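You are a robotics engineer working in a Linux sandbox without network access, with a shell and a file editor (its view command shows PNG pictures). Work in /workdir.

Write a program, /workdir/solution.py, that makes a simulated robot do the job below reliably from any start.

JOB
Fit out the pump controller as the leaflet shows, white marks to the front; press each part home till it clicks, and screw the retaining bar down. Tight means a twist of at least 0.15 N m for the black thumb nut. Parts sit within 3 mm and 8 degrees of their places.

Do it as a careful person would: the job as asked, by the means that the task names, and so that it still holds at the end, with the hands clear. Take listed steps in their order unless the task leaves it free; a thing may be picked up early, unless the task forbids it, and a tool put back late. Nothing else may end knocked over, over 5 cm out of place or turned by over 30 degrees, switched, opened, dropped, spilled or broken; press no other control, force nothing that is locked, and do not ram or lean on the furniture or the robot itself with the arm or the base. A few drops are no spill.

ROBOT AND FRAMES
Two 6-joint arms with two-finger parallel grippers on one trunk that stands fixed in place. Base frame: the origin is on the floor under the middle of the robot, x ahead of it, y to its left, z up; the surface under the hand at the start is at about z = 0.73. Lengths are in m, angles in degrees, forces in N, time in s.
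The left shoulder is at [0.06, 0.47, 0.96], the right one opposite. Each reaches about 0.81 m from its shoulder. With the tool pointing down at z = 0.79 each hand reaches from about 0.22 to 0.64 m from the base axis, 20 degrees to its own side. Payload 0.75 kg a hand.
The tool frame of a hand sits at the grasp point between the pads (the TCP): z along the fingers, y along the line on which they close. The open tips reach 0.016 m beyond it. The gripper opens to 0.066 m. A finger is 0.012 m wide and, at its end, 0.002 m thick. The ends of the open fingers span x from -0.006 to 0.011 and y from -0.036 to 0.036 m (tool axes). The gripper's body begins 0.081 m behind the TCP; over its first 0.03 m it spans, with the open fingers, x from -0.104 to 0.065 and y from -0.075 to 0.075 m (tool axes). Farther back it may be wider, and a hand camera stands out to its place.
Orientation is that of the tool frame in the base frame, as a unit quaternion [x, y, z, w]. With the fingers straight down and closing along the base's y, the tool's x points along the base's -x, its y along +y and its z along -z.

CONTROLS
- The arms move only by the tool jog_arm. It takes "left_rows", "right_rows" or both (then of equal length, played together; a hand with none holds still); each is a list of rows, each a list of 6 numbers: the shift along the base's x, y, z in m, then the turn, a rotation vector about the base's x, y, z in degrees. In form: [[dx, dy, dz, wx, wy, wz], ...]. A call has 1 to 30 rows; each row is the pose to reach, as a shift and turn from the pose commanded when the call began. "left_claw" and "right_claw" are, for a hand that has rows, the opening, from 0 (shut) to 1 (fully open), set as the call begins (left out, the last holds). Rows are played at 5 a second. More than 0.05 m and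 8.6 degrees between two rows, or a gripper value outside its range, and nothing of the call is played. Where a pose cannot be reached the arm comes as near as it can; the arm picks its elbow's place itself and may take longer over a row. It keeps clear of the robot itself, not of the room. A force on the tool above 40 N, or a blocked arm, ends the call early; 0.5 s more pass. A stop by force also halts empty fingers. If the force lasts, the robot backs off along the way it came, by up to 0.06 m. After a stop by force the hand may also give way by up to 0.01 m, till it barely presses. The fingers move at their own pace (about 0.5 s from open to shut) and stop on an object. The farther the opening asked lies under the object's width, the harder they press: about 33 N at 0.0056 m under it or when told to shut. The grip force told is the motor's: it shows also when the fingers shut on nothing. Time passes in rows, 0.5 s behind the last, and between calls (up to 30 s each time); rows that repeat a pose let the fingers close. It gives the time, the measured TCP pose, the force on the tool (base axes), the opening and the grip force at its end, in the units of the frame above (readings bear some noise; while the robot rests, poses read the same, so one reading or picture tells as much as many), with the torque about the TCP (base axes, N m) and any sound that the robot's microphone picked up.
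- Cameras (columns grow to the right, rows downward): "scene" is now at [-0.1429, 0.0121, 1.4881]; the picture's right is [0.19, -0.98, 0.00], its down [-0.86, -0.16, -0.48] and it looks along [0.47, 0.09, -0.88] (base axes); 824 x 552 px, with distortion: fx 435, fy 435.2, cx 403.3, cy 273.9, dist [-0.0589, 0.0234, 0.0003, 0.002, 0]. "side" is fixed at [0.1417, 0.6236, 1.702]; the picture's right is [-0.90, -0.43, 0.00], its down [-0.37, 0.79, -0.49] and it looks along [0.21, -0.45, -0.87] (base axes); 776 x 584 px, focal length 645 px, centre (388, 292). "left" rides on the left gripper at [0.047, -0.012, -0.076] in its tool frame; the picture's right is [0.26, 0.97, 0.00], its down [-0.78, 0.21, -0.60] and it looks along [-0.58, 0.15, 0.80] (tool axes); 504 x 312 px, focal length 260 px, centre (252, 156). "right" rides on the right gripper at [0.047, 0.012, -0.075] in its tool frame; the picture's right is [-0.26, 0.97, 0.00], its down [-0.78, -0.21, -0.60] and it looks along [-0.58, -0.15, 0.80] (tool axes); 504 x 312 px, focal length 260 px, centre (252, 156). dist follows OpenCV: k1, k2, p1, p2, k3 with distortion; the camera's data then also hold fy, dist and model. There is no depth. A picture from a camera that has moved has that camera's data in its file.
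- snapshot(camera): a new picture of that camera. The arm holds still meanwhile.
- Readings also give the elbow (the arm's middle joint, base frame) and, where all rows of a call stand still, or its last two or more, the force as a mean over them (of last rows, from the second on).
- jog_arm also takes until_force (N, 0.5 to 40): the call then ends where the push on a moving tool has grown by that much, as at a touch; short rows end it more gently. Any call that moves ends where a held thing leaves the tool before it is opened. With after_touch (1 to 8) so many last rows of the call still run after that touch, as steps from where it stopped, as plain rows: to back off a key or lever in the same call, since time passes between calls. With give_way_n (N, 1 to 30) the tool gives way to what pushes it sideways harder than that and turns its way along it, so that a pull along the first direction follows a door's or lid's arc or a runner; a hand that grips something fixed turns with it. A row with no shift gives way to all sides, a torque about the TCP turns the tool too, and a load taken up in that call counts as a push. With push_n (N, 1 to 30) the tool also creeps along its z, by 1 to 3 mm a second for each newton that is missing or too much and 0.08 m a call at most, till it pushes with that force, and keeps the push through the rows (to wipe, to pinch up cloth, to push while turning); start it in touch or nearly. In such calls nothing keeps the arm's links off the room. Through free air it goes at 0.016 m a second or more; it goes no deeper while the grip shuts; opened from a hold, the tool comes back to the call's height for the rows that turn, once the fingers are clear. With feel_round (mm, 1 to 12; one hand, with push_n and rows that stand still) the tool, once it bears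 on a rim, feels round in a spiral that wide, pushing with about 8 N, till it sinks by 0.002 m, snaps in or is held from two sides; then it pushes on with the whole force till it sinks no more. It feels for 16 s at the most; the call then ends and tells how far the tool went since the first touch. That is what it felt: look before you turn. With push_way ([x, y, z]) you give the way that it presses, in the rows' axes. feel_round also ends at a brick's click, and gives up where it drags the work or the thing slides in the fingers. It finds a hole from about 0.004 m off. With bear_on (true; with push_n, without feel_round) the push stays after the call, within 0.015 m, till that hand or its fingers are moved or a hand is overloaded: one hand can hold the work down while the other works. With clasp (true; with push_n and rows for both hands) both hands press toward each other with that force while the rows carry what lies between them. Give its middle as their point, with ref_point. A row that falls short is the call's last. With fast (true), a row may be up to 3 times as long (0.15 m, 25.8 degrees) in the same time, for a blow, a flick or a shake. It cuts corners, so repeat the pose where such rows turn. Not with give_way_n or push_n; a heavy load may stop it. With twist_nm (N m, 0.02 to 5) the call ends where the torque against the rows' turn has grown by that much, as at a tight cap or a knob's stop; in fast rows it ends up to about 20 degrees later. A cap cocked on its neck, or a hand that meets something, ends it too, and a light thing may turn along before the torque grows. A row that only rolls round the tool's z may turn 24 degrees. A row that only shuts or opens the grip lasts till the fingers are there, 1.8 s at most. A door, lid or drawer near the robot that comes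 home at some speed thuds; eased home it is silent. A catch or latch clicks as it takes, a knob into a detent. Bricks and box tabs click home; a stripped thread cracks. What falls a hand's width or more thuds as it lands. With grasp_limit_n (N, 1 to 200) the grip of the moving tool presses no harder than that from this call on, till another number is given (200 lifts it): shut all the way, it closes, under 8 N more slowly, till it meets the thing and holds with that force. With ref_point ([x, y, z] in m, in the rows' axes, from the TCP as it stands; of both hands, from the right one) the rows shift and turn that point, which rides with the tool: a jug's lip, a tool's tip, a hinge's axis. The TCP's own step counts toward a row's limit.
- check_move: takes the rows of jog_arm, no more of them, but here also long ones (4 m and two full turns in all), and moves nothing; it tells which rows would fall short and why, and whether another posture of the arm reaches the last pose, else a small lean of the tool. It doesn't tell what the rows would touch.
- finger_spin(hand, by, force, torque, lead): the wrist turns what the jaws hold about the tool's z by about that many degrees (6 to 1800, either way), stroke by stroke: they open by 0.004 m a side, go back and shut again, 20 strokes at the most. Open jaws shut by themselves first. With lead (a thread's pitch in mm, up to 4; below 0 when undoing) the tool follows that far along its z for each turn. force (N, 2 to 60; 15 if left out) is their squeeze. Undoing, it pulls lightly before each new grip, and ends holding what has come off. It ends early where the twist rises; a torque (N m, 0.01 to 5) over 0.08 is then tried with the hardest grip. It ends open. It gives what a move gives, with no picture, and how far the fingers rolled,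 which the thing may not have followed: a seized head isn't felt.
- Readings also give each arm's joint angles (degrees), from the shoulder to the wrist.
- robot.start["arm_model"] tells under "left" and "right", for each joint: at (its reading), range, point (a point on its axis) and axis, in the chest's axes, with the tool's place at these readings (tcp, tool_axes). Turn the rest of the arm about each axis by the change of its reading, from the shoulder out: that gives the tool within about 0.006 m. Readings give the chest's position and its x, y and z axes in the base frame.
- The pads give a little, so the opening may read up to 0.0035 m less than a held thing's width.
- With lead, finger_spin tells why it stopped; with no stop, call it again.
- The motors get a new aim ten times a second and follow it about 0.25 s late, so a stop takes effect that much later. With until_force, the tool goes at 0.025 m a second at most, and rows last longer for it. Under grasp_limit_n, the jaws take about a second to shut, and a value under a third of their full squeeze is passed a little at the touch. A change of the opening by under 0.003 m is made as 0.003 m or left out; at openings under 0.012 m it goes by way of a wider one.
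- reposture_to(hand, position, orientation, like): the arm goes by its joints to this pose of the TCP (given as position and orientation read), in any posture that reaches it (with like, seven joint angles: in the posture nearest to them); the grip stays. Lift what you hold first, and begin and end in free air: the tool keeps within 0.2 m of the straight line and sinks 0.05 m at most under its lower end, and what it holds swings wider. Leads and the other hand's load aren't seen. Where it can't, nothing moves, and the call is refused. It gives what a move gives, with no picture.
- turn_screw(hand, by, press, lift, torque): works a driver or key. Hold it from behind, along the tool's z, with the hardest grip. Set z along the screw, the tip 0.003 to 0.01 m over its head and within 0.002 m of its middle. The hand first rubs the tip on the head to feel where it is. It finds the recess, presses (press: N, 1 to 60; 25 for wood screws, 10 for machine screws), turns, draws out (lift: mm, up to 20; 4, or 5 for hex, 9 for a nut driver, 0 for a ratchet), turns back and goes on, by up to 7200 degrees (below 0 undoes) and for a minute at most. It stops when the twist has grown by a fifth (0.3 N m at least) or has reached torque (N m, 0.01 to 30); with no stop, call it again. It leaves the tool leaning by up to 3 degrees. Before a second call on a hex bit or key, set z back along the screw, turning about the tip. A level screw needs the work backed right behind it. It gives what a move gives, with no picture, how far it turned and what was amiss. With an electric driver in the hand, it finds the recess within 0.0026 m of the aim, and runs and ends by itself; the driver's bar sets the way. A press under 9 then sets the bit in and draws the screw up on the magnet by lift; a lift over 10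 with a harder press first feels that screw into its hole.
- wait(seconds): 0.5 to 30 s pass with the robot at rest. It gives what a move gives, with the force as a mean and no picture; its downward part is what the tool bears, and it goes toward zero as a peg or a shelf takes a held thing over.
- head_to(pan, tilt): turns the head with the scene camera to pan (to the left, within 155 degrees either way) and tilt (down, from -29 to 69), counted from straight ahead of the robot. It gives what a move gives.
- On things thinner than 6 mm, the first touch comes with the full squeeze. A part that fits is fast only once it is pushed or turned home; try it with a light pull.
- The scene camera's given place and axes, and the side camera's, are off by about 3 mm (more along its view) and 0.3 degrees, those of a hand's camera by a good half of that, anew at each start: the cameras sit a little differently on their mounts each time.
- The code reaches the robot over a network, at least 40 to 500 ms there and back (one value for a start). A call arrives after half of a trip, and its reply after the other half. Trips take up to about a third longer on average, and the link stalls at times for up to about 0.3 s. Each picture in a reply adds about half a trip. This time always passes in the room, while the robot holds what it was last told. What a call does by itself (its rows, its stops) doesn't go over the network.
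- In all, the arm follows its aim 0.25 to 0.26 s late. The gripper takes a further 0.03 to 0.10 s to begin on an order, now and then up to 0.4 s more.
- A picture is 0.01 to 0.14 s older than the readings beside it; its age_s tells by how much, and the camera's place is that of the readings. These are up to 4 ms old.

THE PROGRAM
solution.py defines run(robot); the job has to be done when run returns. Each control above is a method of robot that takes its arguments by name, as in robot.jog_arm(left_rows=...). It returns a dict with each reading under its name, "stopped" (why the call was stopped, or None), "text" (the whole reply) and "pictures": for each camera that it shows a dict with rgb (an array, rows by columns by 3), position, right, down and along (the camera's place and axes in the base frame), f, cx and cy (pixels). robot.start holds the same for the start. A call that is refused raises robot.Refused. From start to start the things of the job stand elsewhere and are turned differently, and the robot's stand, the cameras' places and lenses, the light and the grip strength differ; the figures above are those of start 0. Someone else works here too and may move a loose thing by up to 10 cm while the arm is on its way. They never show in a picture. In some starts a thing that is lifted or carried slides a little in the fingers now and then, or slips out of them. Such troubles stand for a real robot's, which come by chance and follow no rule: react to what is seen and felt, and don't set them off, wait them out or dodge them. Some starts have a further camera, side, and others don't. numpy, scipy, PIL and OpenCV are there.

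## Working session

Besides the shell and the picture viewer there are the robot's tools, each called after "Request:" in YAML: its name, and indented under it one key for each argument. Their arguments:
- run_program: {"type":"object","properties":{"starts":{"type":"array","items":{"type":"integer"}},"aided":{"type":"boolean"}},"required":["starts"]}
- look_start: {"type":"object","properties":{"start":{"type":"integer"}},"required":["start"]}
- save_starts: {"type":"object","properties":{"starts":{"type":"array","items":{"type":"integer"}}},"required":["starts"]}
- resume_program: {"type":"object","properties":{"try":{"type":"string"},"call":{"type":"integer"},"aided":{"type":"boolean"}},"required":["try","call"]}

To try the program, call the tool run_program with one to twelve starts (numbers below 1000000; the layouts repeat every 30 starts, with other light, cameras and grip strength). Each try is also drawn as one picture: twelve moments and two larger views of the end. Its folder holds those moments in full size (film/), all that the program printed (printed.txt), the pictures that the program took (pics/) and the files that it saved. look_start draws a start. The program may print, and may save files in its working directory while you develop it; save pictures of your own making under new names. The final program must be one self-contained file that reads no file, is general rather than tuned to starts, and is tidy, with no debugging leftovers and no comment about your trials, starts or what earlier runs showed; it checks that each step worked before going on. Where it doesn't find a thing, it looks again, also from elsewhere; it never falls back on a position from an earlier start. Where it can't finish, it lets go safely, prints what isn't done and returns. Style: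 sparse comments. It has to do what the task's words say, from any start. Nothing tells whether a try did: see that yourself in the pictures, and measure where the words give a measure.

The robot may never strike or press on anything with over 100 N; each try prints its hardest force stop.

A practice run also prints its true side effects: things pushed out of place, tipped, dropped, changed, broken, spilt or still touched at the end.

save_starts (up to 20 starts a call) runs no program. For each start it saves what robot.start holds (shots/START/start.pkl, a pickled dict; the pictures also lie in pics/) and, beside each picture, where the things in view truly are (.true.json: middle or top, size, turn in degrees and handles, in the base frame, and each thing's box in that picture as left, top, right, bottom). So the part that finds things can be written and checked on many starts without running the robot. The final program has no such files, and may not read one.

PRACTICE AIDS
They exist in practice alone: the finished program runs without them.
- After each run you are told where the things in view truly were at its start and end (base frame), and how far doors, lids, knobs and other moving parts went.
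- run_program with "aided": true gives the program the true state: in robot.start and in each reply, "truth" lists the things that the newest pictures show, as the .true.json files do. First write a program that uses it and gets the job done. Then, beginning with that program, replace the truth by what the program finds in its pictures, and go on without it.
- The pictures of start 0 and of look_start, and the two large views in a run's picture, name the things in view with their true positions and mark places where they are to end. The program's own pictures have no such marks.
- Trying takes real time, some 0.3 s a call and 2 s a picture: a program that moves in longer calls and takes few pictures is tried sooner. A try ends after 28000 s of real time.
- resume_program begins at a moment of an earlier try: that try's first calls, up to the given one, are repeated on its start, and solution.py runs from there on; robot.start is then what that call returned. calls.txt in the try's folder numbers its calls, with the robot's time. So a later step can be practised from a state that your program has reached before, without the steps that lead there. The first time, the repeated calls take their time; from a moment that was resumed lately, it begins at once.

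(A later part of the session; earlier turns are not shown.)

```bash
cd /workdir; cat src/arm.py; cat src/place.py
```

```text
def finger_model(gap):
    blade = [(x, y, 15.15) for x in (-1.07, 8.74) for y in (-.19, 1.54)] + [(25, 4.1, -42), (20.7, 25, -42), (-25.9, 6.54, -55), (-25.9, 20, -55)]
    root = [(x, y, z) for x, z in disc(24.6, -46.8, 5, 8) for y in (6.1, 25.3)] + [(x, y, -78) for x in (17.5, -10) for y in (4.5, 22.5)]
    return Model([Solid([(x, side * (gap / MM / 2 + y), z) for x, y, z in corners], BLACK, weight)
                  for side in (-1, 1) for corners, weight in ((blade, 1), (root, 0))])


class FingerOutline(Outline):
    """The fingers are darker than whatever lies behind them."""

    def __init__(self, pic, things):
        super().__init__(pic, things)
        self.step[:] = np.where(np.isfinite(trace(things, pic.rays(self.px + self.across))[0]), -80, 80)[:, None]
        self.weights = self.weights * ~self.crease


OPEN = .066
FINGER = Model(finger_model(0).solids[2:]).skin(7)
FINGER = np.vstack([FINGER[FINGER[:, 2] < .008], np.c_[tuple(grid([-2, 2, 6, 10], [0, 2.5], [9, 13, 16]))] * MM])
PALM_BOXES = [box(-22, 22, -75, 75, -105, -81, BLACK), box(-104, -22, -23, 23, -132, -94, BLACK), box(22, 65, -22, 22, -100, -72, BLACK)]
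PALM = Model(PALM_BOXES).skin(16)
EDGES = [np.vstack([model.corners, model.points]) for model in (Model(finger_model(0).solids[2:3], 9), Model(PALM_BOXES, 30))]


def hand_points(gap, finger=FINGER, palm=PALM):
    finger = finger + Y * gap / 2
    return np.vstack([finger, finger * [1, -1, 1], palm])


class Room:
    """Things to keep clear of, as (model, pose) pairs."""

    def __init__(self, things):
        self.things = things

    def clearance(self, points, within=.02):
        """The least distance of each set of points from the things."""
        least = np.full(points.shape[:-2], within)
        low, high = points.reshape(-1, 3).min(0) - within, points.reshape(-1, 3).max(0) + within
        for model, T in self.things:
            corners = apply(T, model.corners)
            if np.all(corners.min(0) < high) and np.all(corners.max(0) > low):
                least = np.minimum(least, model.distance(apply(inv(T), points), within).min(-1))
        return least

    def reliefs(self):
        """Heights in cells of 1 mm, with every thing widened by 1, 5 and 40 mm."""
        top = np.full((1200, 1600), -.01, 'f4')
        for c in sorted((apply(T, s.corners * MM) for model, T in self.things for s in model.solids), key=lambda c: c[:, 2].max()):
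            cv2.fillConvexPoly(top, cv2.convexHull(np.rint(c[:, 1::-1] / MM + [800, 600]).astype('i4')), float(c[:, 2].max()))
        return [cv2.dilate(top, np.ones((2 * k + 1,) * 2)) for k in (1, 4, 40)]

    def headroom(self, points, *reliefs):
        """How far each set of points stays above some of the reliefs."""
        i, j = (np.clip(points[..., k] * 1000 + (middle + .5), 0, 2 * middle - 1).astype('i4') for k, middle in enumerate((600, 800)))
        return [(points[..., 2] - self.reliefs[k].take(i * 1600 + j)).min(-1) for k in reliefs]


class Sense:
    """Learns where an arm truly is, on the board, from pictures taken with its camera."""
    OFFSET = (np.array([2, 2, 2, 3.5, 3, 3.5]) * DEG) ** 2
    LOCAL = (np.array([.1, .15, .15, .25, .25, .25]) * DEG) ** 2
    PLAY = (np.array([.03, .04, .04, .08, .08, .08]) * DEG) ** 2
    STAND, MOUNT = doubt(4, [.1, .1, .3]), doubt(.4, .2)

    def __init__(self, hand, base, mount):
        self.hand, self.told_base, self.told_mount = hand, base, mount
        self.base, self.mount = base, mount
        self.seen, self.pulls, self.stand_error, self.mount_error = [], np.zeros((0, 6)), np.zeros(6), np.zeros(6)

    def likeness(self, q):
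        """The covariance of each joint's error at q with that at the postures seen."""
        known = np.reshape([s[0] for s in self.seen], (-1, 6))
        apart = norm((q[..., None, :] - known) / (np.array([25, 20, 25, 40, 30, 70]) * DEG))[..., None]
        return self.OFFSET + self.LOCAL * (1 + 1.7 * apart) * np.exp(-1.7 * apart)

    def error(self, q):
        return (self.likeness(q) * self.pulls).sum(-2) if len(self.pulls) else np.zeros(q.shape)

    def tool(self, q):
        return self.base @ chain(self.hand, q + self.error(q))[2]

    def joints(self, T):
        true = solve(self.hand, inv(self.base) @ T, 12)
        return true - self.error(true - self.pulls.sum(0) * self.OFFSET)

    def rates(self, q):
        points, axes, T = chain(self.hand, q + self.error(q))
        return adjoint(self.base) @ np.vstack([np.cross(points, axes).T, axes.T]), adjoint(self.base @ T @ self.mount)

    def kinship(self, S, A, likeness):
        return (np.einsum('aj,nj,nbj->anb', S, likeness, self.S) + np.einsum('aj,nbj->anb', A @ self.MOUNT, self.A) + self.STAND[:, None]).reshape(6, -1)

    def spread(self, q):
        """The covariance of the camera's pose, as a twist in the board's axes."""
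        S, A = self.rates(q)
        spread = S * (self.OFFSET + self.LOCAL + self.PLAY) @ S.T + A @ self.MOUNT @ A.T + self.STAND
        if self.seen:
            k = self.kinship(S, A, self.likeness(q))
            spread = spread - k @ np.linalg.solve(self.gram, k.T)
        return (spread + spread.T) / 2

    def learn(self, q, camera, noise):
        self.pulls = np.vstack([self.pulls, np.zeros(6)])
        self.seen.append((q, camera, noise))
        if len(self.seen) > 70:
            oldest = int(np.argmin([min(norm(a[0] - b[0]) for b in self.seen[i + 1:]) for i, a in enumerate(self.seen[:-1])]))
            self.pulls[-1] = self.pulls[oldest]
            self.pulls = np.delete(self.pulls, oldest, 0)
            del self.seen[oldest]
        for _ in range(3 if len(self.seen) < 5 else 1):
            self.S, self.A = map(np.array, zip(*(self.rates(s[0]) for s in self.seen)))
            self.gram, misses = np.vstack([self.kinship(S, A, self.likeness(s[0])) for S, A, s in zip(self.S, self.A, self.seen)]), []
            for i, ((at, place, noise), S, A) in enumerate(zip(self.seen, self.S, self.A)):
                self.gram[6 * i:6 * i + 6, 6 * i:6 * i + 6] += noise + S * self.PLAY @ S.T
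                misses.append(unscrew(place @ inv(self.tool(at) @ self.mount)) + S @ self.error(at) + A @ self.mount_error + self.stand_error)
            pulls = np.linalg.solve(self.gram, np.ravel(misses)).reshape(-1, 6)
            self.pulls = np.einsum('naj,na->nj', self.S, pulls)
            self.stand_error, self.mount_error = self.STAND @ pulls.sum(0), self.MOUNT @ np.einsum('naj,na->j', self.A, pulls)
            self.base, self.mount = screw(self.stand_error) @ self.told_base, self.told_mount @ screw(self.mount_error)


class Arm:
    """Moves one arm to true poses on the board, making up for the sag and the friction of its joints."""
    SAG, FRICTION, DRAG = np.array([[0, 2.29, 1.73, 7.9, 4.8, 0], [.07, .04, .39, .1, .15, .13], [0, 1.55, 0, 2.8, 0, 0]]) * DEG
    STIFFNESS = np.array([1.8, 4.8, 5, .7, 2, .15]) / DEG
    LAG_DOUBT = np.array([[.03, .12, .15, .08, .1, .05], [.04, .12, .1, .05, .06, .05]]).T[..., None] ** 2 * np.eye(2)

    def __init__(self, robot, hand):
        self.robot, self.hand = robot, hand
        self.clicks = 0
        self.read(robot.start)
        self.lag, self.lag_spread = np.zeros((6, 2)), self.LAG_DOUBT.copy()
        self.aim = self.aim_for(self.q, 0)
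        self.thing, self.grasp, self.width = None, None, 0
        pic = Picture(robot.start['pictures'][hand])
        self.told_mount = inv(chain(hand, self.q)[2]) @ pic.told
        fit = Fit(pic, [(finger_model(self.gap), inv(self.told_mount))], doubt(1.5, .1), spans=(12, 8, 5, 3, 2), edges_of=FingerOutline)
        self.sense = Sense(hand, pose(), inv(fit.pose))

    def read(self, reply):
        self.reply, told = reply, {key[len(self.hand) + 1:]: value for key, value in reply.items() if key.startswith(self.hand)}
        self.gap, self.grip, self.force, self.torque = told['finger_gap'], told['grip_force'], np.array(told['force']), np.array(told['ft_torque'])
        self.clicks += any(line.startswith('heard') and ('snap' in line or 'click' in line) for line in reply.get('text', '').splitlines())
        q = np.delete(told['joint angles'], 2) * DEG * SIGN[self.hand]
        T, read = chain(self.hand, q)[2], pose(told['position'], Rotation.from_quat(told['orientation']).as_matrix())
        weights = 1 / np.r_[[.1 * MM] * 3, [.07 * DEG] * 3, [.04 * DEG] * 6]
        miss = np.r_[(read - T)[:3, 3], turn_between(T, read), np.zeros(6)]
        self.q = q + np.linalg.lstsq(np.vstack([jacobian(self.hand, q), np.eye(6)]) * weights[:, None], miss * weights, rcond=None)[0]

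    @property
    def tool(self):
        return self.sense.tool(self.q)

    @property
    def twist(self):
        """The torque about the vertical that the last joint works against."""
        axis = chain(self.hand, self.q)[2][:3, 2]
        return self.torque @ axis / axis[2]

    @property
    def load(self):
        return apply(self.grasp, self.thing.kind.skin) if self.thing else ()

    def slack(self, T):
        """How far (degrees) the joints stay inside their ranges at these poses."""
        true = solve(self.hand, inv(self.sense.base) @ T)
        q = true - self.sense.pulls.sum(0) * self.sense.OFFSET
        return np.minimum(np.minimum(q - LOWEST, HIGHEST - q).min(-1), true[..., 2] - LOWEST[2]) / DEG

    def clearance(self, T, room, gap=None, load=(), within=.02):
        """The least distance of hand, forearm and load from the room at these tool poses."""
        points = np.vstack([hand_points(self.gap if gap is None else gap), np.reshape(load, (-1, 3))])
        joints = apply(self.sense.base, chain(self.hand, solve(self.hand, inv(self.sense.base) @ T))[0])
        forearm = joints[..., 3:4, :] + np.linspace(0, 1, 7)[:, None] * (joints[..., 2:3, :] - joints[..., 3:4, :])
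        links = np.concatenate([apply(T, np.outer([-.13, -.165], Z)), forearm], -2)
        return np.minimum(room.clearance(apply(T, points), within), room.clearance(links, within + .042) - .042)

    def play(self, aims, claw=None, **options):
        """Sends joint aims as rows; tells why the arm stopped, if it did."""
        if claw is not None:
            options[self.hand + '_claw'] = float(np.clip(claw / OPEN, 0, 1))
        way = np.array([self.aim] + list(aims))
        shift, angle = gap_between(chain(self.hand, way[:-1])[2], chain(self.hand, way[1:])[2])
        aims = np.vstack([np.linspace(a, b, int(parts) + 2)[1:] for a, b, parts in zip(way, way[1:], np.maximum(shift / 46, angle / 8.1))])
        for first in range(0, len(aims), 30):
            some = aims[first:first + 30]
            A, T = chain(self.hand, self.aim)[2], chain(self.hand, some)[2]
            rows = np.c_[(T - A)[:, :3, 3], turn_between(A, T) / DEG].round(6).tolist()
            self.read(self.robot.jog_arm(**{self.hand + '_rows': rows}, **options))
            self.aim = some[-1]
            if self.reply['stopped']:
                self.aim = self.q.copy()
                return self.reply['stopped']
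            if 'out of reach' in self.reply['text']:
                with contextlib.suppress(self.robot.Refused):
                    self.reposture(self.aim_for(self.q, 0))
                return 'out of reach'

    def spaced(self, way, step, turn):
        """Postures along a way of postures, no farther apart than step (mm) and turn (degrees)."""
        share = np.linspace(0, len(way) - 1, 30 * len(way))
        fine = np.stack([np.interp(share, np.arange(len(way)), joint) for joint in np.transpose(way)], -1)
        T = chain(self.hand, fine)[2]
        shift, angle = gap_between(T[:-1], T[1:])
        length = np.r_[0, np.cumsum(np.maximum(np.maximum(shift / step, angle / turn), np.abs(np.diff(fine, axis=0)).max(1) / DEG / turn / 1.3))]
        return np.stack([np.interp(np.linspace(0, length[-1], int(length[-1]) + 2), length, joint) for joint in fine.T], -1)

    def aim_for(self, q, sides):
        """The aim that brings each joint to q when it comes there upward (1) or downward (-1)."""
        points, axes, T = chain(self.hand, q)
        lever = np.cross(axes, .3 * T[:3, 3] + .7 * points[3] - points)[:, 2]
        return q + self.SAG * lever + self.lag[:, 0] + sides * (self.FRICTION + self.DRAG * np.abs(lever) + self.lag[:, 1])

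    def learn_lag(self, sides, gone, noise):
        self.lag_spread += (self.LAG_DOUBT - self.lag_spread) * min(.03 + gone, .6)
        miss = self.aim - self.aim_for(self.q, sides)
        if np.abs(miss).max() < .8 * DEG:
            h = np.c_[np.ones(6), sides] * np.abs(sides)[:, None]
            gain = np.einsum('jab,jb->ja', self.lag_spread, h)
            gain /= (gain * h).sum(1, keepdims=True) + noise ** 2
            limit = 3 * DEG * np.sqrt(self.LAG_DOUBT.sum(-1))
            self.lag = np.clip(self.lag + gain * miss[:, None], -limit, limit)
            self.lag_spread -= np.einsum('ja,jb,jbc->jac', gain, h, self.lag_spread)

    def follow(self, way, step=35, turn=7, rest=1, **options):
        """Goes along a way of postures."""
        way = self.spaced([self.q] + list(way), step, turn)
        aims, gone = [], np.zeros(6)
        for change, q in zip(np.diff(way, axis=0), way[1:]):
            gone = np.where(change * gone > 0, gone, 0) + change
            aims.append(self.aim_for(q, np.sign(gone) * (np.abs(gone) > .04 * DEG)))
        stopped = self.play(aims + aims[-1:] * rest, **options)
        if not stopped:
            self.learn_lag(np.sign(gone) * (np.abs(gone) > .3 * DEG), norm(way[-1] - way[0]), .2)
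        return stopped

    def reposture(self, aim):
        """Goes to a joint aim in free air, more exactly than by rows."""
        T = chain(self.hand, aim)[2]
        self.read(self.robot.reposture_to(hand=self.hand, position=T[:3, 3].tolist(), orientation=Rotation.from_matrix(T[:3, :3]).as_quat().tolist(),
                                          like=np.insert(aim * SIGN[self.hand] / DEG, 2, 0).tolist()))
        self.aim = aim

    def settle(self, T, within=1., tries=4, points=np.zeros((1, 3))):
        """Corrects the pose in free air until some points of the tool are off by less than `within` mm; height counts less."""
        for left in range(tries, -1, -1):
            off = norm((apply(self.tool, points) - apply(T, points)) * [1, 1, .4]).max() / MM
            if not left or (off < within and gap_between(self.tool, T)[1] < .25 + .3 * within):
                return off
            goal = self.sense.joints(T)
            sides = np.sign(goal - self.q) * (np.abs(goal - self.q) > .025 * DEG)
            try:
                self.reposture(self.aim_for(goal, sides))
                self.learn_lag(sides, 0, .06)
            except self.robot.Refused:
                self.follow([goal], step=8, turn=3)

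    def glide(self, T, step=8, turn=4, **options):
        """Moves the tool in a straight line."""
        shift, angle = gap_between(self.tool, T)
        return self.follow(self.sense.joints(between(self.tool, T, np.linspace(0, 1, int(shift / 10 + angle / 5) + 2)[1:])), step, turn, **options)

    def bear(self, T, force, point):
        """Makes for a pose and presses straight down there with a point of the tool."""
        wanted = np.r_[Z, np.cross(self.tool[:3, :3] @ point, Z)] * force
        strain = jacobian(self.hand, self.q).T @ (np.r_[self.force, self.torque] - wanted) / self.STIFFNESS
        aim = self.aim + self.sense.joints(T) - self.q + strain
        return self.play(list(self.spaced([self.aim, aim], 5, 2)[1:]) + [aim] * 2)

    def feel(self, reach, force):
        """Feels round for an opening under the held thing."""
        self.play([self.aim] * 3, push_n=force, push_way=[0, 0, -1], feel_round=reach)
        self.take_aim()

    def take_aim(self):
        """Reckons the aim from the strain on the joints, after the robot has moved it by itself."""
        self.aim = self.aim_for(self.q, 0) - jacobian(self.hand, self.q).T @ np.r_[self.force, self.torque] / self.STIFFNESS

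    def route(self, T, room, gap):
        """A way of postures to T that keeps clear of the room."""
        ends = np.array([self.q, self.sense.joints(T)])
        poses = self.sense.tool(ends)
        room_at_ends = self.clearance(poses, room, gap, self.load)

        def passable(way, margin):
            at = self.sense.tool(self.spaced(way, 12, 4))
            gone = np.array([gap_between(at, end)[0] for end in poses]) * MM
            needed = np.minimum((room_at_ends[:, None] - 1.5 * MM + 10 * margin * gone).min(0), margin)
            return np.all(self.clearance(at, room, gap, self.load) >= needed) and self.slack(at).min() > min(self.slack(poses).min(), 0) - 3

        def raised(q, height):
            T = shifted(self.sense.tool(q), Z * height)
            return self.sense.joints(T) if self.slack(T) > 0 else q - np.array([0, 2.5, -1, 0, 1.5, 0]) * height

        ways = [[ends[0], raised(ends[0], a), raised(ends[1], b), ends[1]] for a, b in sorted(zip(*grid(*[[0, .03, .07, .12, .18]] * 2)), key=sum)]
        for _ in range(100):
            lifted = [self.sense.joints(shifted(T, rng.uniform(0, .1) * Z - rng.uniform(0, .05) * T[:3, 2])) for T in poses]
            via = np.clip(raised(ends.mean(0), .1) + rng.normal(size=6) * np.array([15, 15, 15, 20, 20, 30]) * DEG, LOWEST, HIGHEST)
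            ways.append([ends[0], lifted[0], via, lifted[1], ends[1]])
        for margin, way in itertools.product((.015, .006), ways if room_at_ends[1] > 0 else []):
            if passable(way, margin):
                return way[1:]
        raise Trouble('no free way for the %s arm' % self.hand)

    def travel(self, T, room, gap=None):
        if self.follow(self.route(T, room, gap), claw=gap):
            raise Trouble('the %s arm was stopped on its way' % self.hand)

    def claw(self, gap, **options):
        self.play([self.aim], claw=gap, **options)

    def snap(self):
        """A picture with the camera's pose on the board, as far as it is known; the fingers are masked."""
        pic = Picture(self.robot.snapshot(camera=self.hand)['pictures'][self.hand])
        self.q = solve(self.hand, pic.told @ inv(self.told_mount))
        pic.hidden = pic.cover(finger_model(self.gap), inv(self.sense.mount), 4)
        pic.place, pic.spread = self.tool @ self.sense.mount, self.sense.spread(self.q)
        return pic


BLUE, GREEN, METAL, BLACK, WOOD, WHITE = (105, 145, 180), (60, 115, 70), (200, 205, 205), (45, 43, 45), (215, 170, 120), (235, 235, 235)
TABLE = (195, 200, 190)
CARDS = {'red': (190, 50, 55), 'yellow': (210, 190, 55), 'blue': (45, 78, 170), 'black': (55, 57, 61), 'orange': (210, 115, 50)}
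PLUGS = {'green': (85, 185, 110), 'grey': (160, 160, 168)}
SLOT_Y = dict(zip(CARDS, (128, 96, 64, 32, 0)))
RACK_Y = (220, 265, 310, 355, 400)
POSTS = [(38, 156), (38, -28)]
PCB, RIM, POST_TOP, STUD_TOP = 24.2, 34, 115, 135


def keyed(x, y, half, front, back):
    return [(x - half, y - front), (x + half, y - back), (x + half, y + back), (x - half, y + front)]


def socket(x, y, half, front, back, colour):
    outer = oblong(x - half - 3.7, x + half + 3.7, y - back - 3.7, y + back + 3.7)
    return ring(outer, keyed(x, y, half, front, back), PCB, RIM, colour) + [prism(outer, PCB, PCB + 1.5, colour, weight=0)]


def board_solids():
    """The table and the kit board with its rack and cradles, from the frame's middle on the board's top; x is away from the front."""
    S = [box(-195, 135, -440, 440, -2, 0, BLUE, weight=.5), box(-195, 135, -440, 440, -10, -2, (90, 80, 70), weight=0),
         box(-230, 520, -640, 640, -40, -10, TABLE, weight=0)]
    S += [box(-29.6, 80, y + 1.7 * b, y + 8.7 * b, 0, 19.9, BLACK) for y in RACK_Y for b in (-1, 1)]
    S += [box(-129.8, -80.2, y - 3.9, y + 3.9, 0, 11.8, WOOD) for y in (250, 370)]
    S += [box(-22.9, -7.1, y - 3.6, y + 3.6, 0, 8.6, WOOD) for y in (-218.8, -251.6, -289.3, -322)]
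    S += [box(50.4, 70.2, y - 3.6, y + 3.6, 0, 8.6, WOOD) for y in (-220.8, -249.6)]
    S += [box(x - 3.6, x + 3.6, -315, -295.4, 0, 8.6, WOOD) for x in (46.1, 74.8)]
    S += [box(27, 74.4, y - 3.6, y + 3.6, 0, 8.6, WOOD) for y in (-369.6, -401.8)]
    return S + [box(-190.2, -178.2, 265.5, 415.5, -.5, .1, (205, 205, 200), weight=.3), prism(disc(120, -425, 4.7, 8), 0, 2, METAL, weight=0)]


def frame_solids():
    S = [box(-79.8, 79.8, -169.6, 169.6, 6, 21.8, METAL), box(-74.8, 74.8, -164.6, 164.6, 21.8, PCB, GREEN)]
    for name, y in SLOT_Y.items():
        S += [box(-40.6, 24.7, y - 4.9, y + 4.9, PCB, RIM, BLACK), box(-36.5, 20.5, y - 1.9, y + 1.9, 33, 34.1, (220, 170, 70), weight=.5),
              box(-72.4, -59.7, y - 8.5, y + 8.5, 24, PCB + .15, CARDS[name])]
        for a, b in (1, 1), (1, -1), (-1, 1), (-1, -1):
            flare = [(x * a, y + v * b, z) for x in (45.5, 51.5) for v, z in ((1.2, 86), (6.1, 86), (4, 94.3), (6.1, 94.3))]
            S += [box(45.5 * a, 51 * a, y + 1.2 * b, y + 6.1 * b, 34, 86, (190, 190, 175), weight=.3), Solid(flare, (220, 220, 205), weight=.4)]
    S += [box(50.8 * a, 54.7 * a, -31.6, 159.9, PCB, 87.7, (120, 145, 140)) for a in (-1, 1)]
    for x, y in POSTS:
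        S += [prism(disc(x, y, 5.75, 6), PCB, POST_TOP, (150, 120, 20)), prism(disc(x, y, 2.5, 6), POST_TOP, STUD_TOP, METAL, weight=.5)]
    S += socket(-55, -75, 4.35, 9.3, 12.4, PLUGS['green']) + socket(-55, -135, 4.35, 9.3, 12.4, PLUGS['grey'])
    return S + socket(0, -142, 6.35, 7.3, 10.3, BLACK) + socket(52.2, -142, 6.35, 7.3, 10.3, BLACK) + socket(28.1, -80, 20.4, 9.3, 12.3, BLACK)


def solids_at(model, T, trust=1.):
    return [Solid(apply(T, s.corners * MM) / MM, s.colour, s.weight * trust) for s in model.solids]


BOARD, FRAME = Model(board_solids()), Model(frame_solids())
FIXED, GROUND = Model(BOARD.solids + FRAME.solids), Model(BOARD.solids[:3] + FRAME.solids[:2])
```

```bash
cd /workdir; cat src/kin.py; cat src/solids.py
```

```text
import contextlib
import functools
import itertools

import numpy as np
import cv2
from scipy.optimize import linear_sum_assignment
from scipy.spatial import ConvexHull
from scipy.spatial.transform import Rotation

X, Y, Z = np.eye(3)
HANDS = ('left', 'right')
MM, DEG = .001, np.pi / 180
rng = np.random.default_rng(1)


class Trouble(Exception):
    """A step did not work."""


class Lost(Exception):
    """The thing has left the fingers."""


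# Poses are 4 x 4 matrices, twists a shift and a rotation vector; most helpers also take stacks of them.

def norm(v):
    return np.linalg.norm(v, axis=-1)


def unit(v):
    return np.asarray(v, float) / norm(v)[..., None]


def skew(v):
    return np.cross(np.eye(3), np.asarray(v, float)[..., None, :])


def pose(p=(0, 0, 0), R=np.eye(3)):
    p, R = np.asarray(p, float), np.asarray(R, float)
    T = np.zeros(np.broadcast_shapes(p.shape[:-1], R.shape[:-2]) + (4, 4))
    T[..., :3, :3], T[..., :3, 3], T[..., 3, 3] = R, p, 1
    return T


def screw(twist):
    twist = np.asarray(twist, float)
    W, a = skew(twist[..., 3:]), norm(twist[..., 3:])[..., None, None] + 1e-5
    b, c = (1 - np.cos(a)) / a ** 2, (a - np.sin(a)) / a ** 3
    return pose(((np.eye(3) + b * W + c * W @ W) @ twist[..., :3, None])[..., 0], np.eye(3) + np.sin(a) / a * W + b * W @ W)


def unscrew(T):
    w = Rotation.from_matrix(T[:3, :3]).as_rotvec()
    return np.r_[np.linalg.solve(screw(np.c_[np.eye(3), [w] * 3])[:, :3, 3].T, T[:3, 3]), w]


def rot(axis, deg):
    W, a = skew(unit(axis)), np.radians(deg)[..., None, None]
    return np.eye(3) + np.sin(a) * W + (1 - np.cos(a)) * W @ W


def inv(M):
    return np.linalg.inv(M)


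def apply(T, points):
    points = np.asarray(points, float)
    return points @ np.swapaxes(T[..., :3, :3], -1, -2) + (T[..., None, :3, 3] if points.ndim > 1 else T[..., :3, 3])


def shifted(T, d):
    return pose(T[..., :3, 3] + d, T[..., :3, :3])


def adjoint(T):
    R = T[:3, :3]
    return np.block([[R, skew(T[:3, 3]) @ R], [np.zeros((3, 3)), R]])


def carried(T, spread):
    """A covariance of twists in T's own axes, in the axes that T is given in."""
    return adjoint(T) @ spread @ adjoint(T).T


def doubt(shift, turn):
    """The covariance of a twist from its deviations in mm and degrees."""
    return np.diag(np.r_[np.ones(3) * shift * MM, np.ones(3) * turn * DEG] ** 2)


def turn_between(A, B):
    return Rotation.from_matrix(B[..., :3, :3] @ np.swapaxes(A[..., :3, :3], -1, -2)).as_rotvec()


def gap_between(A, B):
    """Distance in mm and angle in degrees."""
    return norm(B[..., :3, 3] - A[..., :3, 3]) / MM, norm(turn_between(A, B)) / DEG


def between(A, B, share):
    turned = screw(np.multiply.outer(share, np.r_[0, 0, 0, turn_between(A, B)]))[..., :3, :3] @ A[:3, :3]
    return pose(A[:3, 3] + np.multiply.outer(share, B[:3, 3] - A[:3, 3]), turned)


def grid(*axes):
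    return [a.ravel() for a in np.meshgrid(*axes, indexing='ij')]


DOWN = np.diag([-1., 1, -1])
SHOULDER = {'left': np.array([.06, .47, .96]), 'right': np.array([.06, -.47, .96])}
SIGN = {'left': np.array([-1, 1, 1, -1, 1, -1]), 'right': np.ones(6)}
UPPER, FORE, HAND, CRANK = .3059, .3, .2, 11.31
LOWEST, HIGHEST = np.array([[-150, -98, 26, -168, 10, -168], [150, 68, 172, 168, 120, 168]]) * DEG
FLANGE = np.array([[0., 0, 1], [0, 1, 0], [-1, 0, 0]])


def chain(hand, q):
    """Joint points, joint axes and tool pose in the base frame."""
    d = np.moveaxis(q, -1, 0) / DEG
    R1 = rot(Z, d[0])
    elbow = SHOULDER[hand] + R1 @ rot(Y, d[1] + CRANK) @ Z * UPPER
    R3 = R1 @ rot(Y, d[1] + d[2] - 90)
    wrist = elbow + R3 @ X * FORE
    R5 = R3 @ rot(X, d[3]) @ rot(Y, d[4])
    points = np.stack(np.broadcast_arrays(SHOULDER[hand], SHOULDER[hand], elbow, wrist, wrist, wrist), -2)
    axes = np.stack([R1 @ Z, R1 @ Y, R1 @ Y, R3 @ X, R5 @ Y, R5 @ X], -2)
    return points, axes, pose(wrist + R5 @ X * HAND, R5 @ rot(X, d[5]) @ FLANGE)


def solve(hand, T, least_bend=0):
    """Joint angles for a tool pose in the base frame; out of reach, the elbow is stretched."""
    w = T[..., :3, 3] - HAND * T[..., :3, 2] - SHOULDER[hand]
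    yaw = np.arctan2(w[..., 1], w[..., 0])
    bend = np.arccos(np.clip((norm(w) ** 2 - UPPER ** 2 - FORE ** 2) / (2 * UPPER * FORE), -1, np.cos(least_bend * DEG)))
    lean = np.arctan2(norm(w[..., :2]), w[..., 2]) - np.arctan2(FORE * np.sin(bend), UPPER + FORE * np.cos(bend))
    M = np.swapaxes(rot(Z, yaw / DEG) @ rot(Y, (lean + bend) / DEG - 90), -1, -2) @ T[..., :3, :3] @ FLANGE.T
    return np.stack([yaw, lean - CRANK * DEG, bend + CRANK * DEG, np.arctan2(M[..., 1, 0], -M[..., 2, 0]),
                     np.arccos(np.clip(M[..., 0, 0], -1, 1)), np.arctan2(M[..., 0, 1], M[..., 0, 2])], -1)


def jacobian(hand, q):
    points, axes, T = chain(hand, q)
    return np.vstack([np.cross(axes, T[:3, 3] - points).T, axes.T])


class Solid:
    """The convex hull of some corners (mm); weight tells how much its edges count in a fit."""

    def __init__(self, corners, colour, weight=1.):
        self.corners, self.colour, self.weight = np.asarray(corners, float), np.array(colour, float), weight
        hull = ConvexHull(self.corners)
        faces = hull.equations * [1, 1, 1, -1]
        kind = (faces[:, :3] @ faces[:, :3].T > .9999).argmax(1)
        self.planes = faces[np.unique(kind)]
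        self.edges = [np.delete(s, k) for i, s in enumerate(hull.simplices) for k, j in enumerate(hull.neighbors[i])
                      if j > i and kind[i] != kind[j]]


def prism(outline, z0, z1, colour, weight=1.):
    return Solid([(x, y, z) for z in (z0, z1) for x, y in outline], colour, weight)


def oblong(x0, x1, y0, y1):
    return [(x0, y0), (x1, y0), (x1, y1), (x0, y1)]


def box(x0, x1, y0, y1, z0, z1, colour, weight=1.):
    return prism(oblong(x0, x1, y0, y1), z0, z1, colour, weight)


def disc(x, y, r, n):
    a = np.arange(n) * 2 * np.pi / n
    return np.c_[x + r * np.cos(a), y + r * np.sin(a)]


def ring(outer, inner, z0, z1, colour, weight=1.):
    return [prism([outer[i - 1], outer[i], inner[i], inner[i - 1]], z0, z1, colour, weight) for i in range(len(outer))]


class Model:
    """Solids given in mm, kept in m, with points along their edges."""

    def __init__(self, solids, spacing=1.5):
        self.solids = solids
        most = max(len(s.planes) for s in solids)
        self.planes = np.array([np.vstack([s.planes] + [s.planes[:1]] * (most - len(s.planes))) for s in solids]) * [1, 1, 1, .001]
        self.low = np.array([s.corners.min(0) for s in solids]) / 1000
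        self.high = np.array([s.corners.max(0) for s in solids]) / 1000
        self.colours = np.array([s.colour for s in solids])
        self.corners = np.vstack([s.corners for s in solids]) / 1000
        first = np.cumsum([0] + [len(s.corners) for s in solids])
        rows = []
        for k, s in enumerate(solids):
            for a, b in s.edges if s.weight else ():
                n = int(np.linalg.norm(s.corners[a] - s.corners[b]) / spacing)
                rows += [(a + first[k], b + first[k], (i + .5) / n, s.weight, k) for i in range(n)]
        rows = np.array(rows).reshape(-1, 5)
        self.ends, self.along, self.weights, self.owner = rows[:, :2].astype(int), rows[:, 2], rows[:, 3], rows[:, 4].astype(int)
        a, b = self.corners[self.ends[:, 0]], self.corners[self.ends[:, 1]]
        self.points, self.tangents = a + (b - a) * self.along[:, None], unit(b - a)

    def cast(self, origin, rays):
        """Distance, solid and face normal of the first thing each ray meets."""
        depth, which, normal = np.full(len(rays), np.inf), np.full(len(rays), -1), np.zeros((len(rays), 3))
        step = 1 / np.where(np.abs(rays) < 1e-9, 1e-9, rays).astype('f4')
        near, far = np.float32(0), np.float32(np.inf)
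        for k in range(3):
            a = np.outer(step[:, k], (self.low[:, k] - origin[k]).astype('f4'))
            b = np.outer(step[:, k], (self.high[:, k] - origin[k]).astype('f4'))
            near, far = np.maximum(near, np.minimum(a, b)), np.minimum(far, np.maximum(a, b))
        i, j = np.nonzero(near <= far)
        rate = np.einsum('nfk,nk->nf', self.planes[j, :, :3], rays[i])
        rate[np.abs(rate) < 1e-12] = 1e-12
        t = (self.planes[..., 3] - self.planes[..., :3] @ origin)[j] / rate
        enter = np.where(rate < 0, t, -np.inf)
        face, t0 = enter.argmax(1), enter.max(1)
        hit = np.flatnonzero((t0 < np.where(rate > 0, t, np.inf).min(1)) & (t0 > 0))
        hit = hit[np.argsort(-t0[hit])]
        depth[i[hit]], which[i[hit]], normal[i[hit]] = t0[hit], j[hit], self.planes[j[hit], face[hit], :3]
        return depth, which, normal

    def distance(self, points, within):
        """A lower bound of each point's distance to the model, below zero inside it."""
        p = points.reshape(-1, 3)
        d = np.full(len(p), within)
        x, y, z = np.ascontiguousarray(p.T)
        for k in np.flatnonzero(np.all((self.low < p.max(0) + within) & (self.high > p.min(0) - within), 1)):
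            low, high = self.low[k] - within, self.high[k] + within
            i = np.flatnonzero((z < high[2]) & (y > low[1]) & (y < high[1]) & (x > low[0]) & (x < high[0]))
            d[i] = np.minimum(d[i], (self.planes[k, :, :3] @ p[i].T - self.planes[k, :, 3:]).max(0))
        return d.reshape(points.shape[:-1])

    def skin(self, spacing):
        """Points about this far apart (mm) on the model's surface."""
        points = [self.corners]
        for s in self.solids:
            for a, b, c in s.corners[ConvexHull(s.corners).simplices]:
                n = int(max(norm(a - b), norm(b - c), norm(c - a)) / spacing * 2) + 1
                u, v = grid(np.arange(n + 1), np.arange(n + 1))
                points.append((a + np.outer(u, b - a) / n + np.outer(v, c - a) / n)[u + v <= n] * MM)
        points = np.vstack(points)
        points = points[self.distance(points, MM) > -.1 * MM]
        outermost = points[np.argsort(-norm(points - points.mean(0)))]
        return outermost[np.unique(np.floor(outermost / (spacing * MM)), axis=0, return_index=True)[1]]


class Picture:
    def __init__(self, data):
        self.rgb = np.asarray(data['rgb'])[..., :3]
        self.told = pose(data['position'], Rotation.from_matrix(np.array([data['right'], data['down'], data['along']]).T).as_matrix())
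        self.f = np.array([data['f'], data.get('fy', data['f'])])
        self.centre = np.array([data['cx'], data['cy']]) - .5
        self.dist = np.asarray(data.get('dist', np.zeros(5)), float)
        self.size = np.array(self.rgb.shape[1::-1])
        self.tone = cv2.GaussianBlur(np.sqrt(self.rgb.astype('f4') + 6) * 16, (0, 0), .6)
        self.hidden = np.zeros(self.rgb.shape[:2], bool)
        self.blurs = {}

    def blurred(self, width):
        if width not in self.blurs:
            self.blurs[width] = cv2.GaussianBlur(self.tone, (0, 0), width)
        return self.blurs[width]

    def cover(self, model, T, margin):
        """The pixels that a model takes up, widened by a margin."""
        mask = np.zeros(self.rgb.shape[:2], 'u1')
        for s in model.solids:
            px = np.clip(self.pixels(apply(T, s.corners * MM)), -2e4, 2e4)
            cv2.fillConvexPoly(mask, cv2.convexHull(np.rint(px * 16).astype('i4')), 1, shift=4)
        return cv2.dilate(mask, cv2.getStructuringElement(cv2.MORPH_ELLIPSE, (2 * margin + 1,) * 2)) > 0

    def warp(self, u):
        k1, k2, p1, p2, k3 = self.dist
        x, y = u[..., 0], u[..., 1]
        r = np.minimum(x * x + y * y, 2.5)
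        g = 1 + r * (k1 + r * (k2 + r * k3))
        return np.stack([x * g + 2 * p1 * x * y + p2 * (r + 2 * x * x), y * g + p1 * (r + 2 * y * y) + 2 * p2 * x * y], -1)

    def pixels(self, q):
        """Pixels of points given in the camera's own axes."""
        u = q[..., :2] / np.maximum(q[..., 2:], 1e-4)
        return (self.warp(u) if self.dist.any() else u) * self.f + self.centre

    def rays(self, px):
        goal = u = (np.asarray(px, float) - self.centre) / self.f
        for _ in range(8 * int(self.dist.any())):
            u = u + goal - self.warp(u)
        return unit(np.concatenate([u, np.ones_like(u[..., :1])], -1))

    def shows(self, px, margin=2):
        inside = np.all((px > margin) & (px < self.size - 1 - margin), -1)
        at = np.clip(np.rint(px), 0, self.size - 1).astype(int)
        return inside & ~self.hidden[at[..., 1], at[..., 0]]

    def sample(self, px, image=None):
        image = self.tone if image is None else image
        flat = np.asarray(px, 'f4').reshape(-1, 2)
        rows = np.vstack([flat, np.zeros((-len(flat) % 256 or 256, 2), 'f4')]).reshape(-1, 256, 2)
        got = cv2.remap(image, rows, None, cv2.INTER_LINEAR, borderMode=cv2.BORDER_REPLICATE)
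        return got.reshape(-1, *image.shape[2:])[:len(flat)].reshape(np.shape(px)[:-1] + image.shape[2:])


def trace(things, rays):
    """Casts camera rays at (model, pose in the camera) pairs: depth, colour, normal, thing."""
    depth, colour = np.full(len(rays), np.inf), np.full((len(rays), 3), np.nan)
    normal, thing = np.zeros((len(rays), 3)), np.full(len(rays), -1)
    for k, (model, T) in enumerate(things):
        d, which, n = model.cast(inv(T)[:3, 3], rays @ T[:3, :3])
        m = d < depth
        depth[m], colour[m], normal[m], thing[m] = d[m], model.colours[which[m]], n[m] @ T[:3, :3].T, k
    return depth, colour, normal, thing


class Outline:
    """The visible edge points of the first of some things, with the colour step across each."""

    def __init__(self, pic, things, most=900):
        model, T = things[0]
        q = apply(T, model.points)
        px = pic.pixels(q)
        way = pic.pixels(q + model.tangents @ T[:3, :3].T * .001) - px
        length = norm(way)
        i = np.flatnonzero((q[:, 2] > .02) & pic.shows(px, 3) & (length > 1e-3))
        share = np.cumsum(length[i] * np.sqrt(model.weights[i]))
        if len(i) > 3 * most:
            i = i[np.unique(np.searchsorted(share, np.linspace(0, share[-1], 3 * most)))]
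        across = way[i, ::-1] * [1, -1] / length[i, None]
        d, c, n, _ = (v.reshape(2, len(i), *v.shape[1:]) for v in trace(things, pic.rays(np.vstack([px[i] - .25 * across, px[i] + .25 * across]))))
        far = norm(q[i])
        slack = .0006 + far * .004
        seen = (d.min(0) > far - slack) & (d.min(0) < far + 2 * slack)
        step = np.sqrt(c[1] + 6) * 16 - np.sqrt(c[0] + 6) * 16
        same = norm(step) < 1
        seen &= ~(same & (np.sum(n[0] * n[1], 1) > .8))
        self.index, self.px, self.across = i[seen], px[i][seen], across[seen]
        self.step, self.crease = np.nan_to_num(step[seen]), same[seen]
        self.points = model.points[self.index]
        self.weights = model.weights[self.index] * np.where(self.crease, .4, 1.)

    def response(self, slope):
        """How well colour slopes (points, ..., 3) suit the expected steps; hue counts more than brightness."""
        trust = np.clip((norm(self.step) - 25) / 50, 0, .9).reshape((-1,) + (1,) * (slope.ndim - 2))
        signed = np.einsum('n...c,nc->n...', slope, unit(self.step - .7 * self.step.mean(1, keepdims=True) + 1e-6))
        return trust * np.maximum(signed, 0) + (1 - trust) * norm(slope)

    def peaks(self, pic, span):
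        """Offsets across each edge point at which the picture has an edge, and their strengths."""
        s = np.arange(-span - 1.5, span + 1.6, .5)
        at = self.px[:, None] + s[:, None] * self.across[:, None]
        v = pic.sample(at)
        r = self.response(v[:, 3:] - v[:, :-3]) * pic.shows(at[:, 3:], 0) * pic.shows(at[:, :-3], 0)
        a, b, c = r[:, :-2], r[:, 1:-1], r[:, 2:]
        top = (b > a) & (b >= c) & (b > 5)
        offset = (s[3:] + s[:-3])[1:-1] / 2 + .25 * (a - c) / np.minimum(a - 2 * b + c, -1e-6) * top
        return offset, top * b ** 2 / (b ** 2 + 18 ** 2)


def pull(offset, strength, shift, width):
    """The offset that each edge point is drawn to, and how firmly."""
    w = strength ** 2 * np.exp(-.5 * ((offset - shift[:, None]) / width) ** 2)
    total = w.sum(1)
    return (w * offset).sum(1) / (total + 1e-9), total / (total + .15)


def edge_rates(pic, T, outline):
    """Change of each edge point's offset with a twist of the thing."""
    moved = pic.pixels(apply(T @ screw(np.eye(6) * 1e-5), outline.points)) - pic.pixels(apply(T, outline.points))
    return np.einsum('knc,nc->nk', moved, outline.across) / 1e-5


def search(pic, things, spread, keep=1):
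    """Poses of the first thing, within a covariance, at which its edges roughly suit the picture."""
    T = things[0][1]
    edges = Outline(pic, things, most=110)
    if len(edges.px) < 12:
        return [T]
    root = np.linalg.cholesky(spread)
    J = edge_rates(pic, T, edges) @ root
    sizes, ways = np.linalg.eigh(J.T @ J / len(J))
    sizes = np.sqrt(np.maximum(sizes, 1e-6))
    best, reach = np.zeros((1, 6)), np.full(6, 1.2)
    for blur in (4, 2.4, 1.4)[int(np.sum(sizes.max() < np.array([8, 3]))):]:
        count = int(np.clip(np.prod(1 + 2 * reach * sizes / blur) * 4, 200, 14000 if len(best) == 1 else 3000))
        u = np.repeat(best, count // len(best), 0)
        u = np.vstack([best, u + rng.normal(size=u.shape) * reach * np.clip(sizes / blur * 2, .3, 1)])
        score = []
        for some in np.array_split(u, len(u) // 1000 + 1):
            px = pic.pixels(apply(T @ screw(some @ (root @ ways).T), edges.points)).transpose(1, 0, 2)
            step = edges.across[:, None] * blur
            r = edges.response(pic.sample(px + step, pic.blurred(blur)) - pic.sample(px - step, pic.blurred(blur)))
            score.append(edges.weights @ np.where(pic.shows(px), r / (r + 25), .15) / edges.weights.sum())
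        score, chosen = np.concatenate(score) - .002 * norm(u) ** 2, []
        for _ in range(keep if blur < 2 else 3 * keep):
            chosen.append(u[score.argmax()])
            score[norm((u - chosen[-1]) * sizes) < 1.5 * blur] -= 1
        best, reach = np.array(chosen), np.minimum(reach, blur / sizes * .7)
    return list(T @ screw(best @ (root @ ways).T))


class Fit:
    """A thing's pose in a camera, drawn to the picture's edges from `start` and held by a guess and its covariance."""

    def __init__(self, pic, things, spread, start=None, spans=(4, 2.5, 2), edges_of=Outline):
        model, guess = things[0]
        self.pose, self.score, self.length, self.knowledge = guess if start is None else start, 0, 0, np.zeros((6, 6))
        for span in spans:
            edges = edges_of(pic, [(model, self.pose)] + things[1:])
            if len(edges.px) < 12:
                self.score = 0
                break
            offset, strength = edges.peaks(pic, span)
            J, away, d = edge_rates(pic, self.pose, edges), unscrew(inv(guess) @ self.pose), np.zeros(6)
            self.length = len(np.unique(np.rint(edges.px / 4), axis=0)) * 3
            weights = edges.weights * min(self.length / 5, 150) / len(J)
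            for width in np.geomspace(span / 1.5, max(.7, span / 4), 5):
                drawn, firm = pull(offset, strength, J @ d, width)
                self.knowledge, push = J.T @ (J * (firm * weights)[:, None]), J.T @ (firm * weights * drawn)
                d = np.linalg.solve(self.knowledge + inv(spread), push - np.linalg.solve(spread, away))
            self.pose = self.pose @ screw(d)
            self.score = pull(offset, strength, J @ d, .7)[1] @ weights / weights.sum()
        away = unscrew(inv(guess) @ self.pose)
        self.surprise = away @ np.linalg.solve(spread, away)
        self.noise = inv(self.knowledge + inv(doubt(100, 30)))
        self.measured = self.pose @ screw(self.noise @ np.linalg.solve(spread, away))


def best_fit(pic, things, spread, keep=2):
    fits = [Fit(pic, things, spread, start) for start in search(pic, things, spread, keep) + [None]]
    return max(fits, key=lambda f: f.score - .002 * f.surprise)
```

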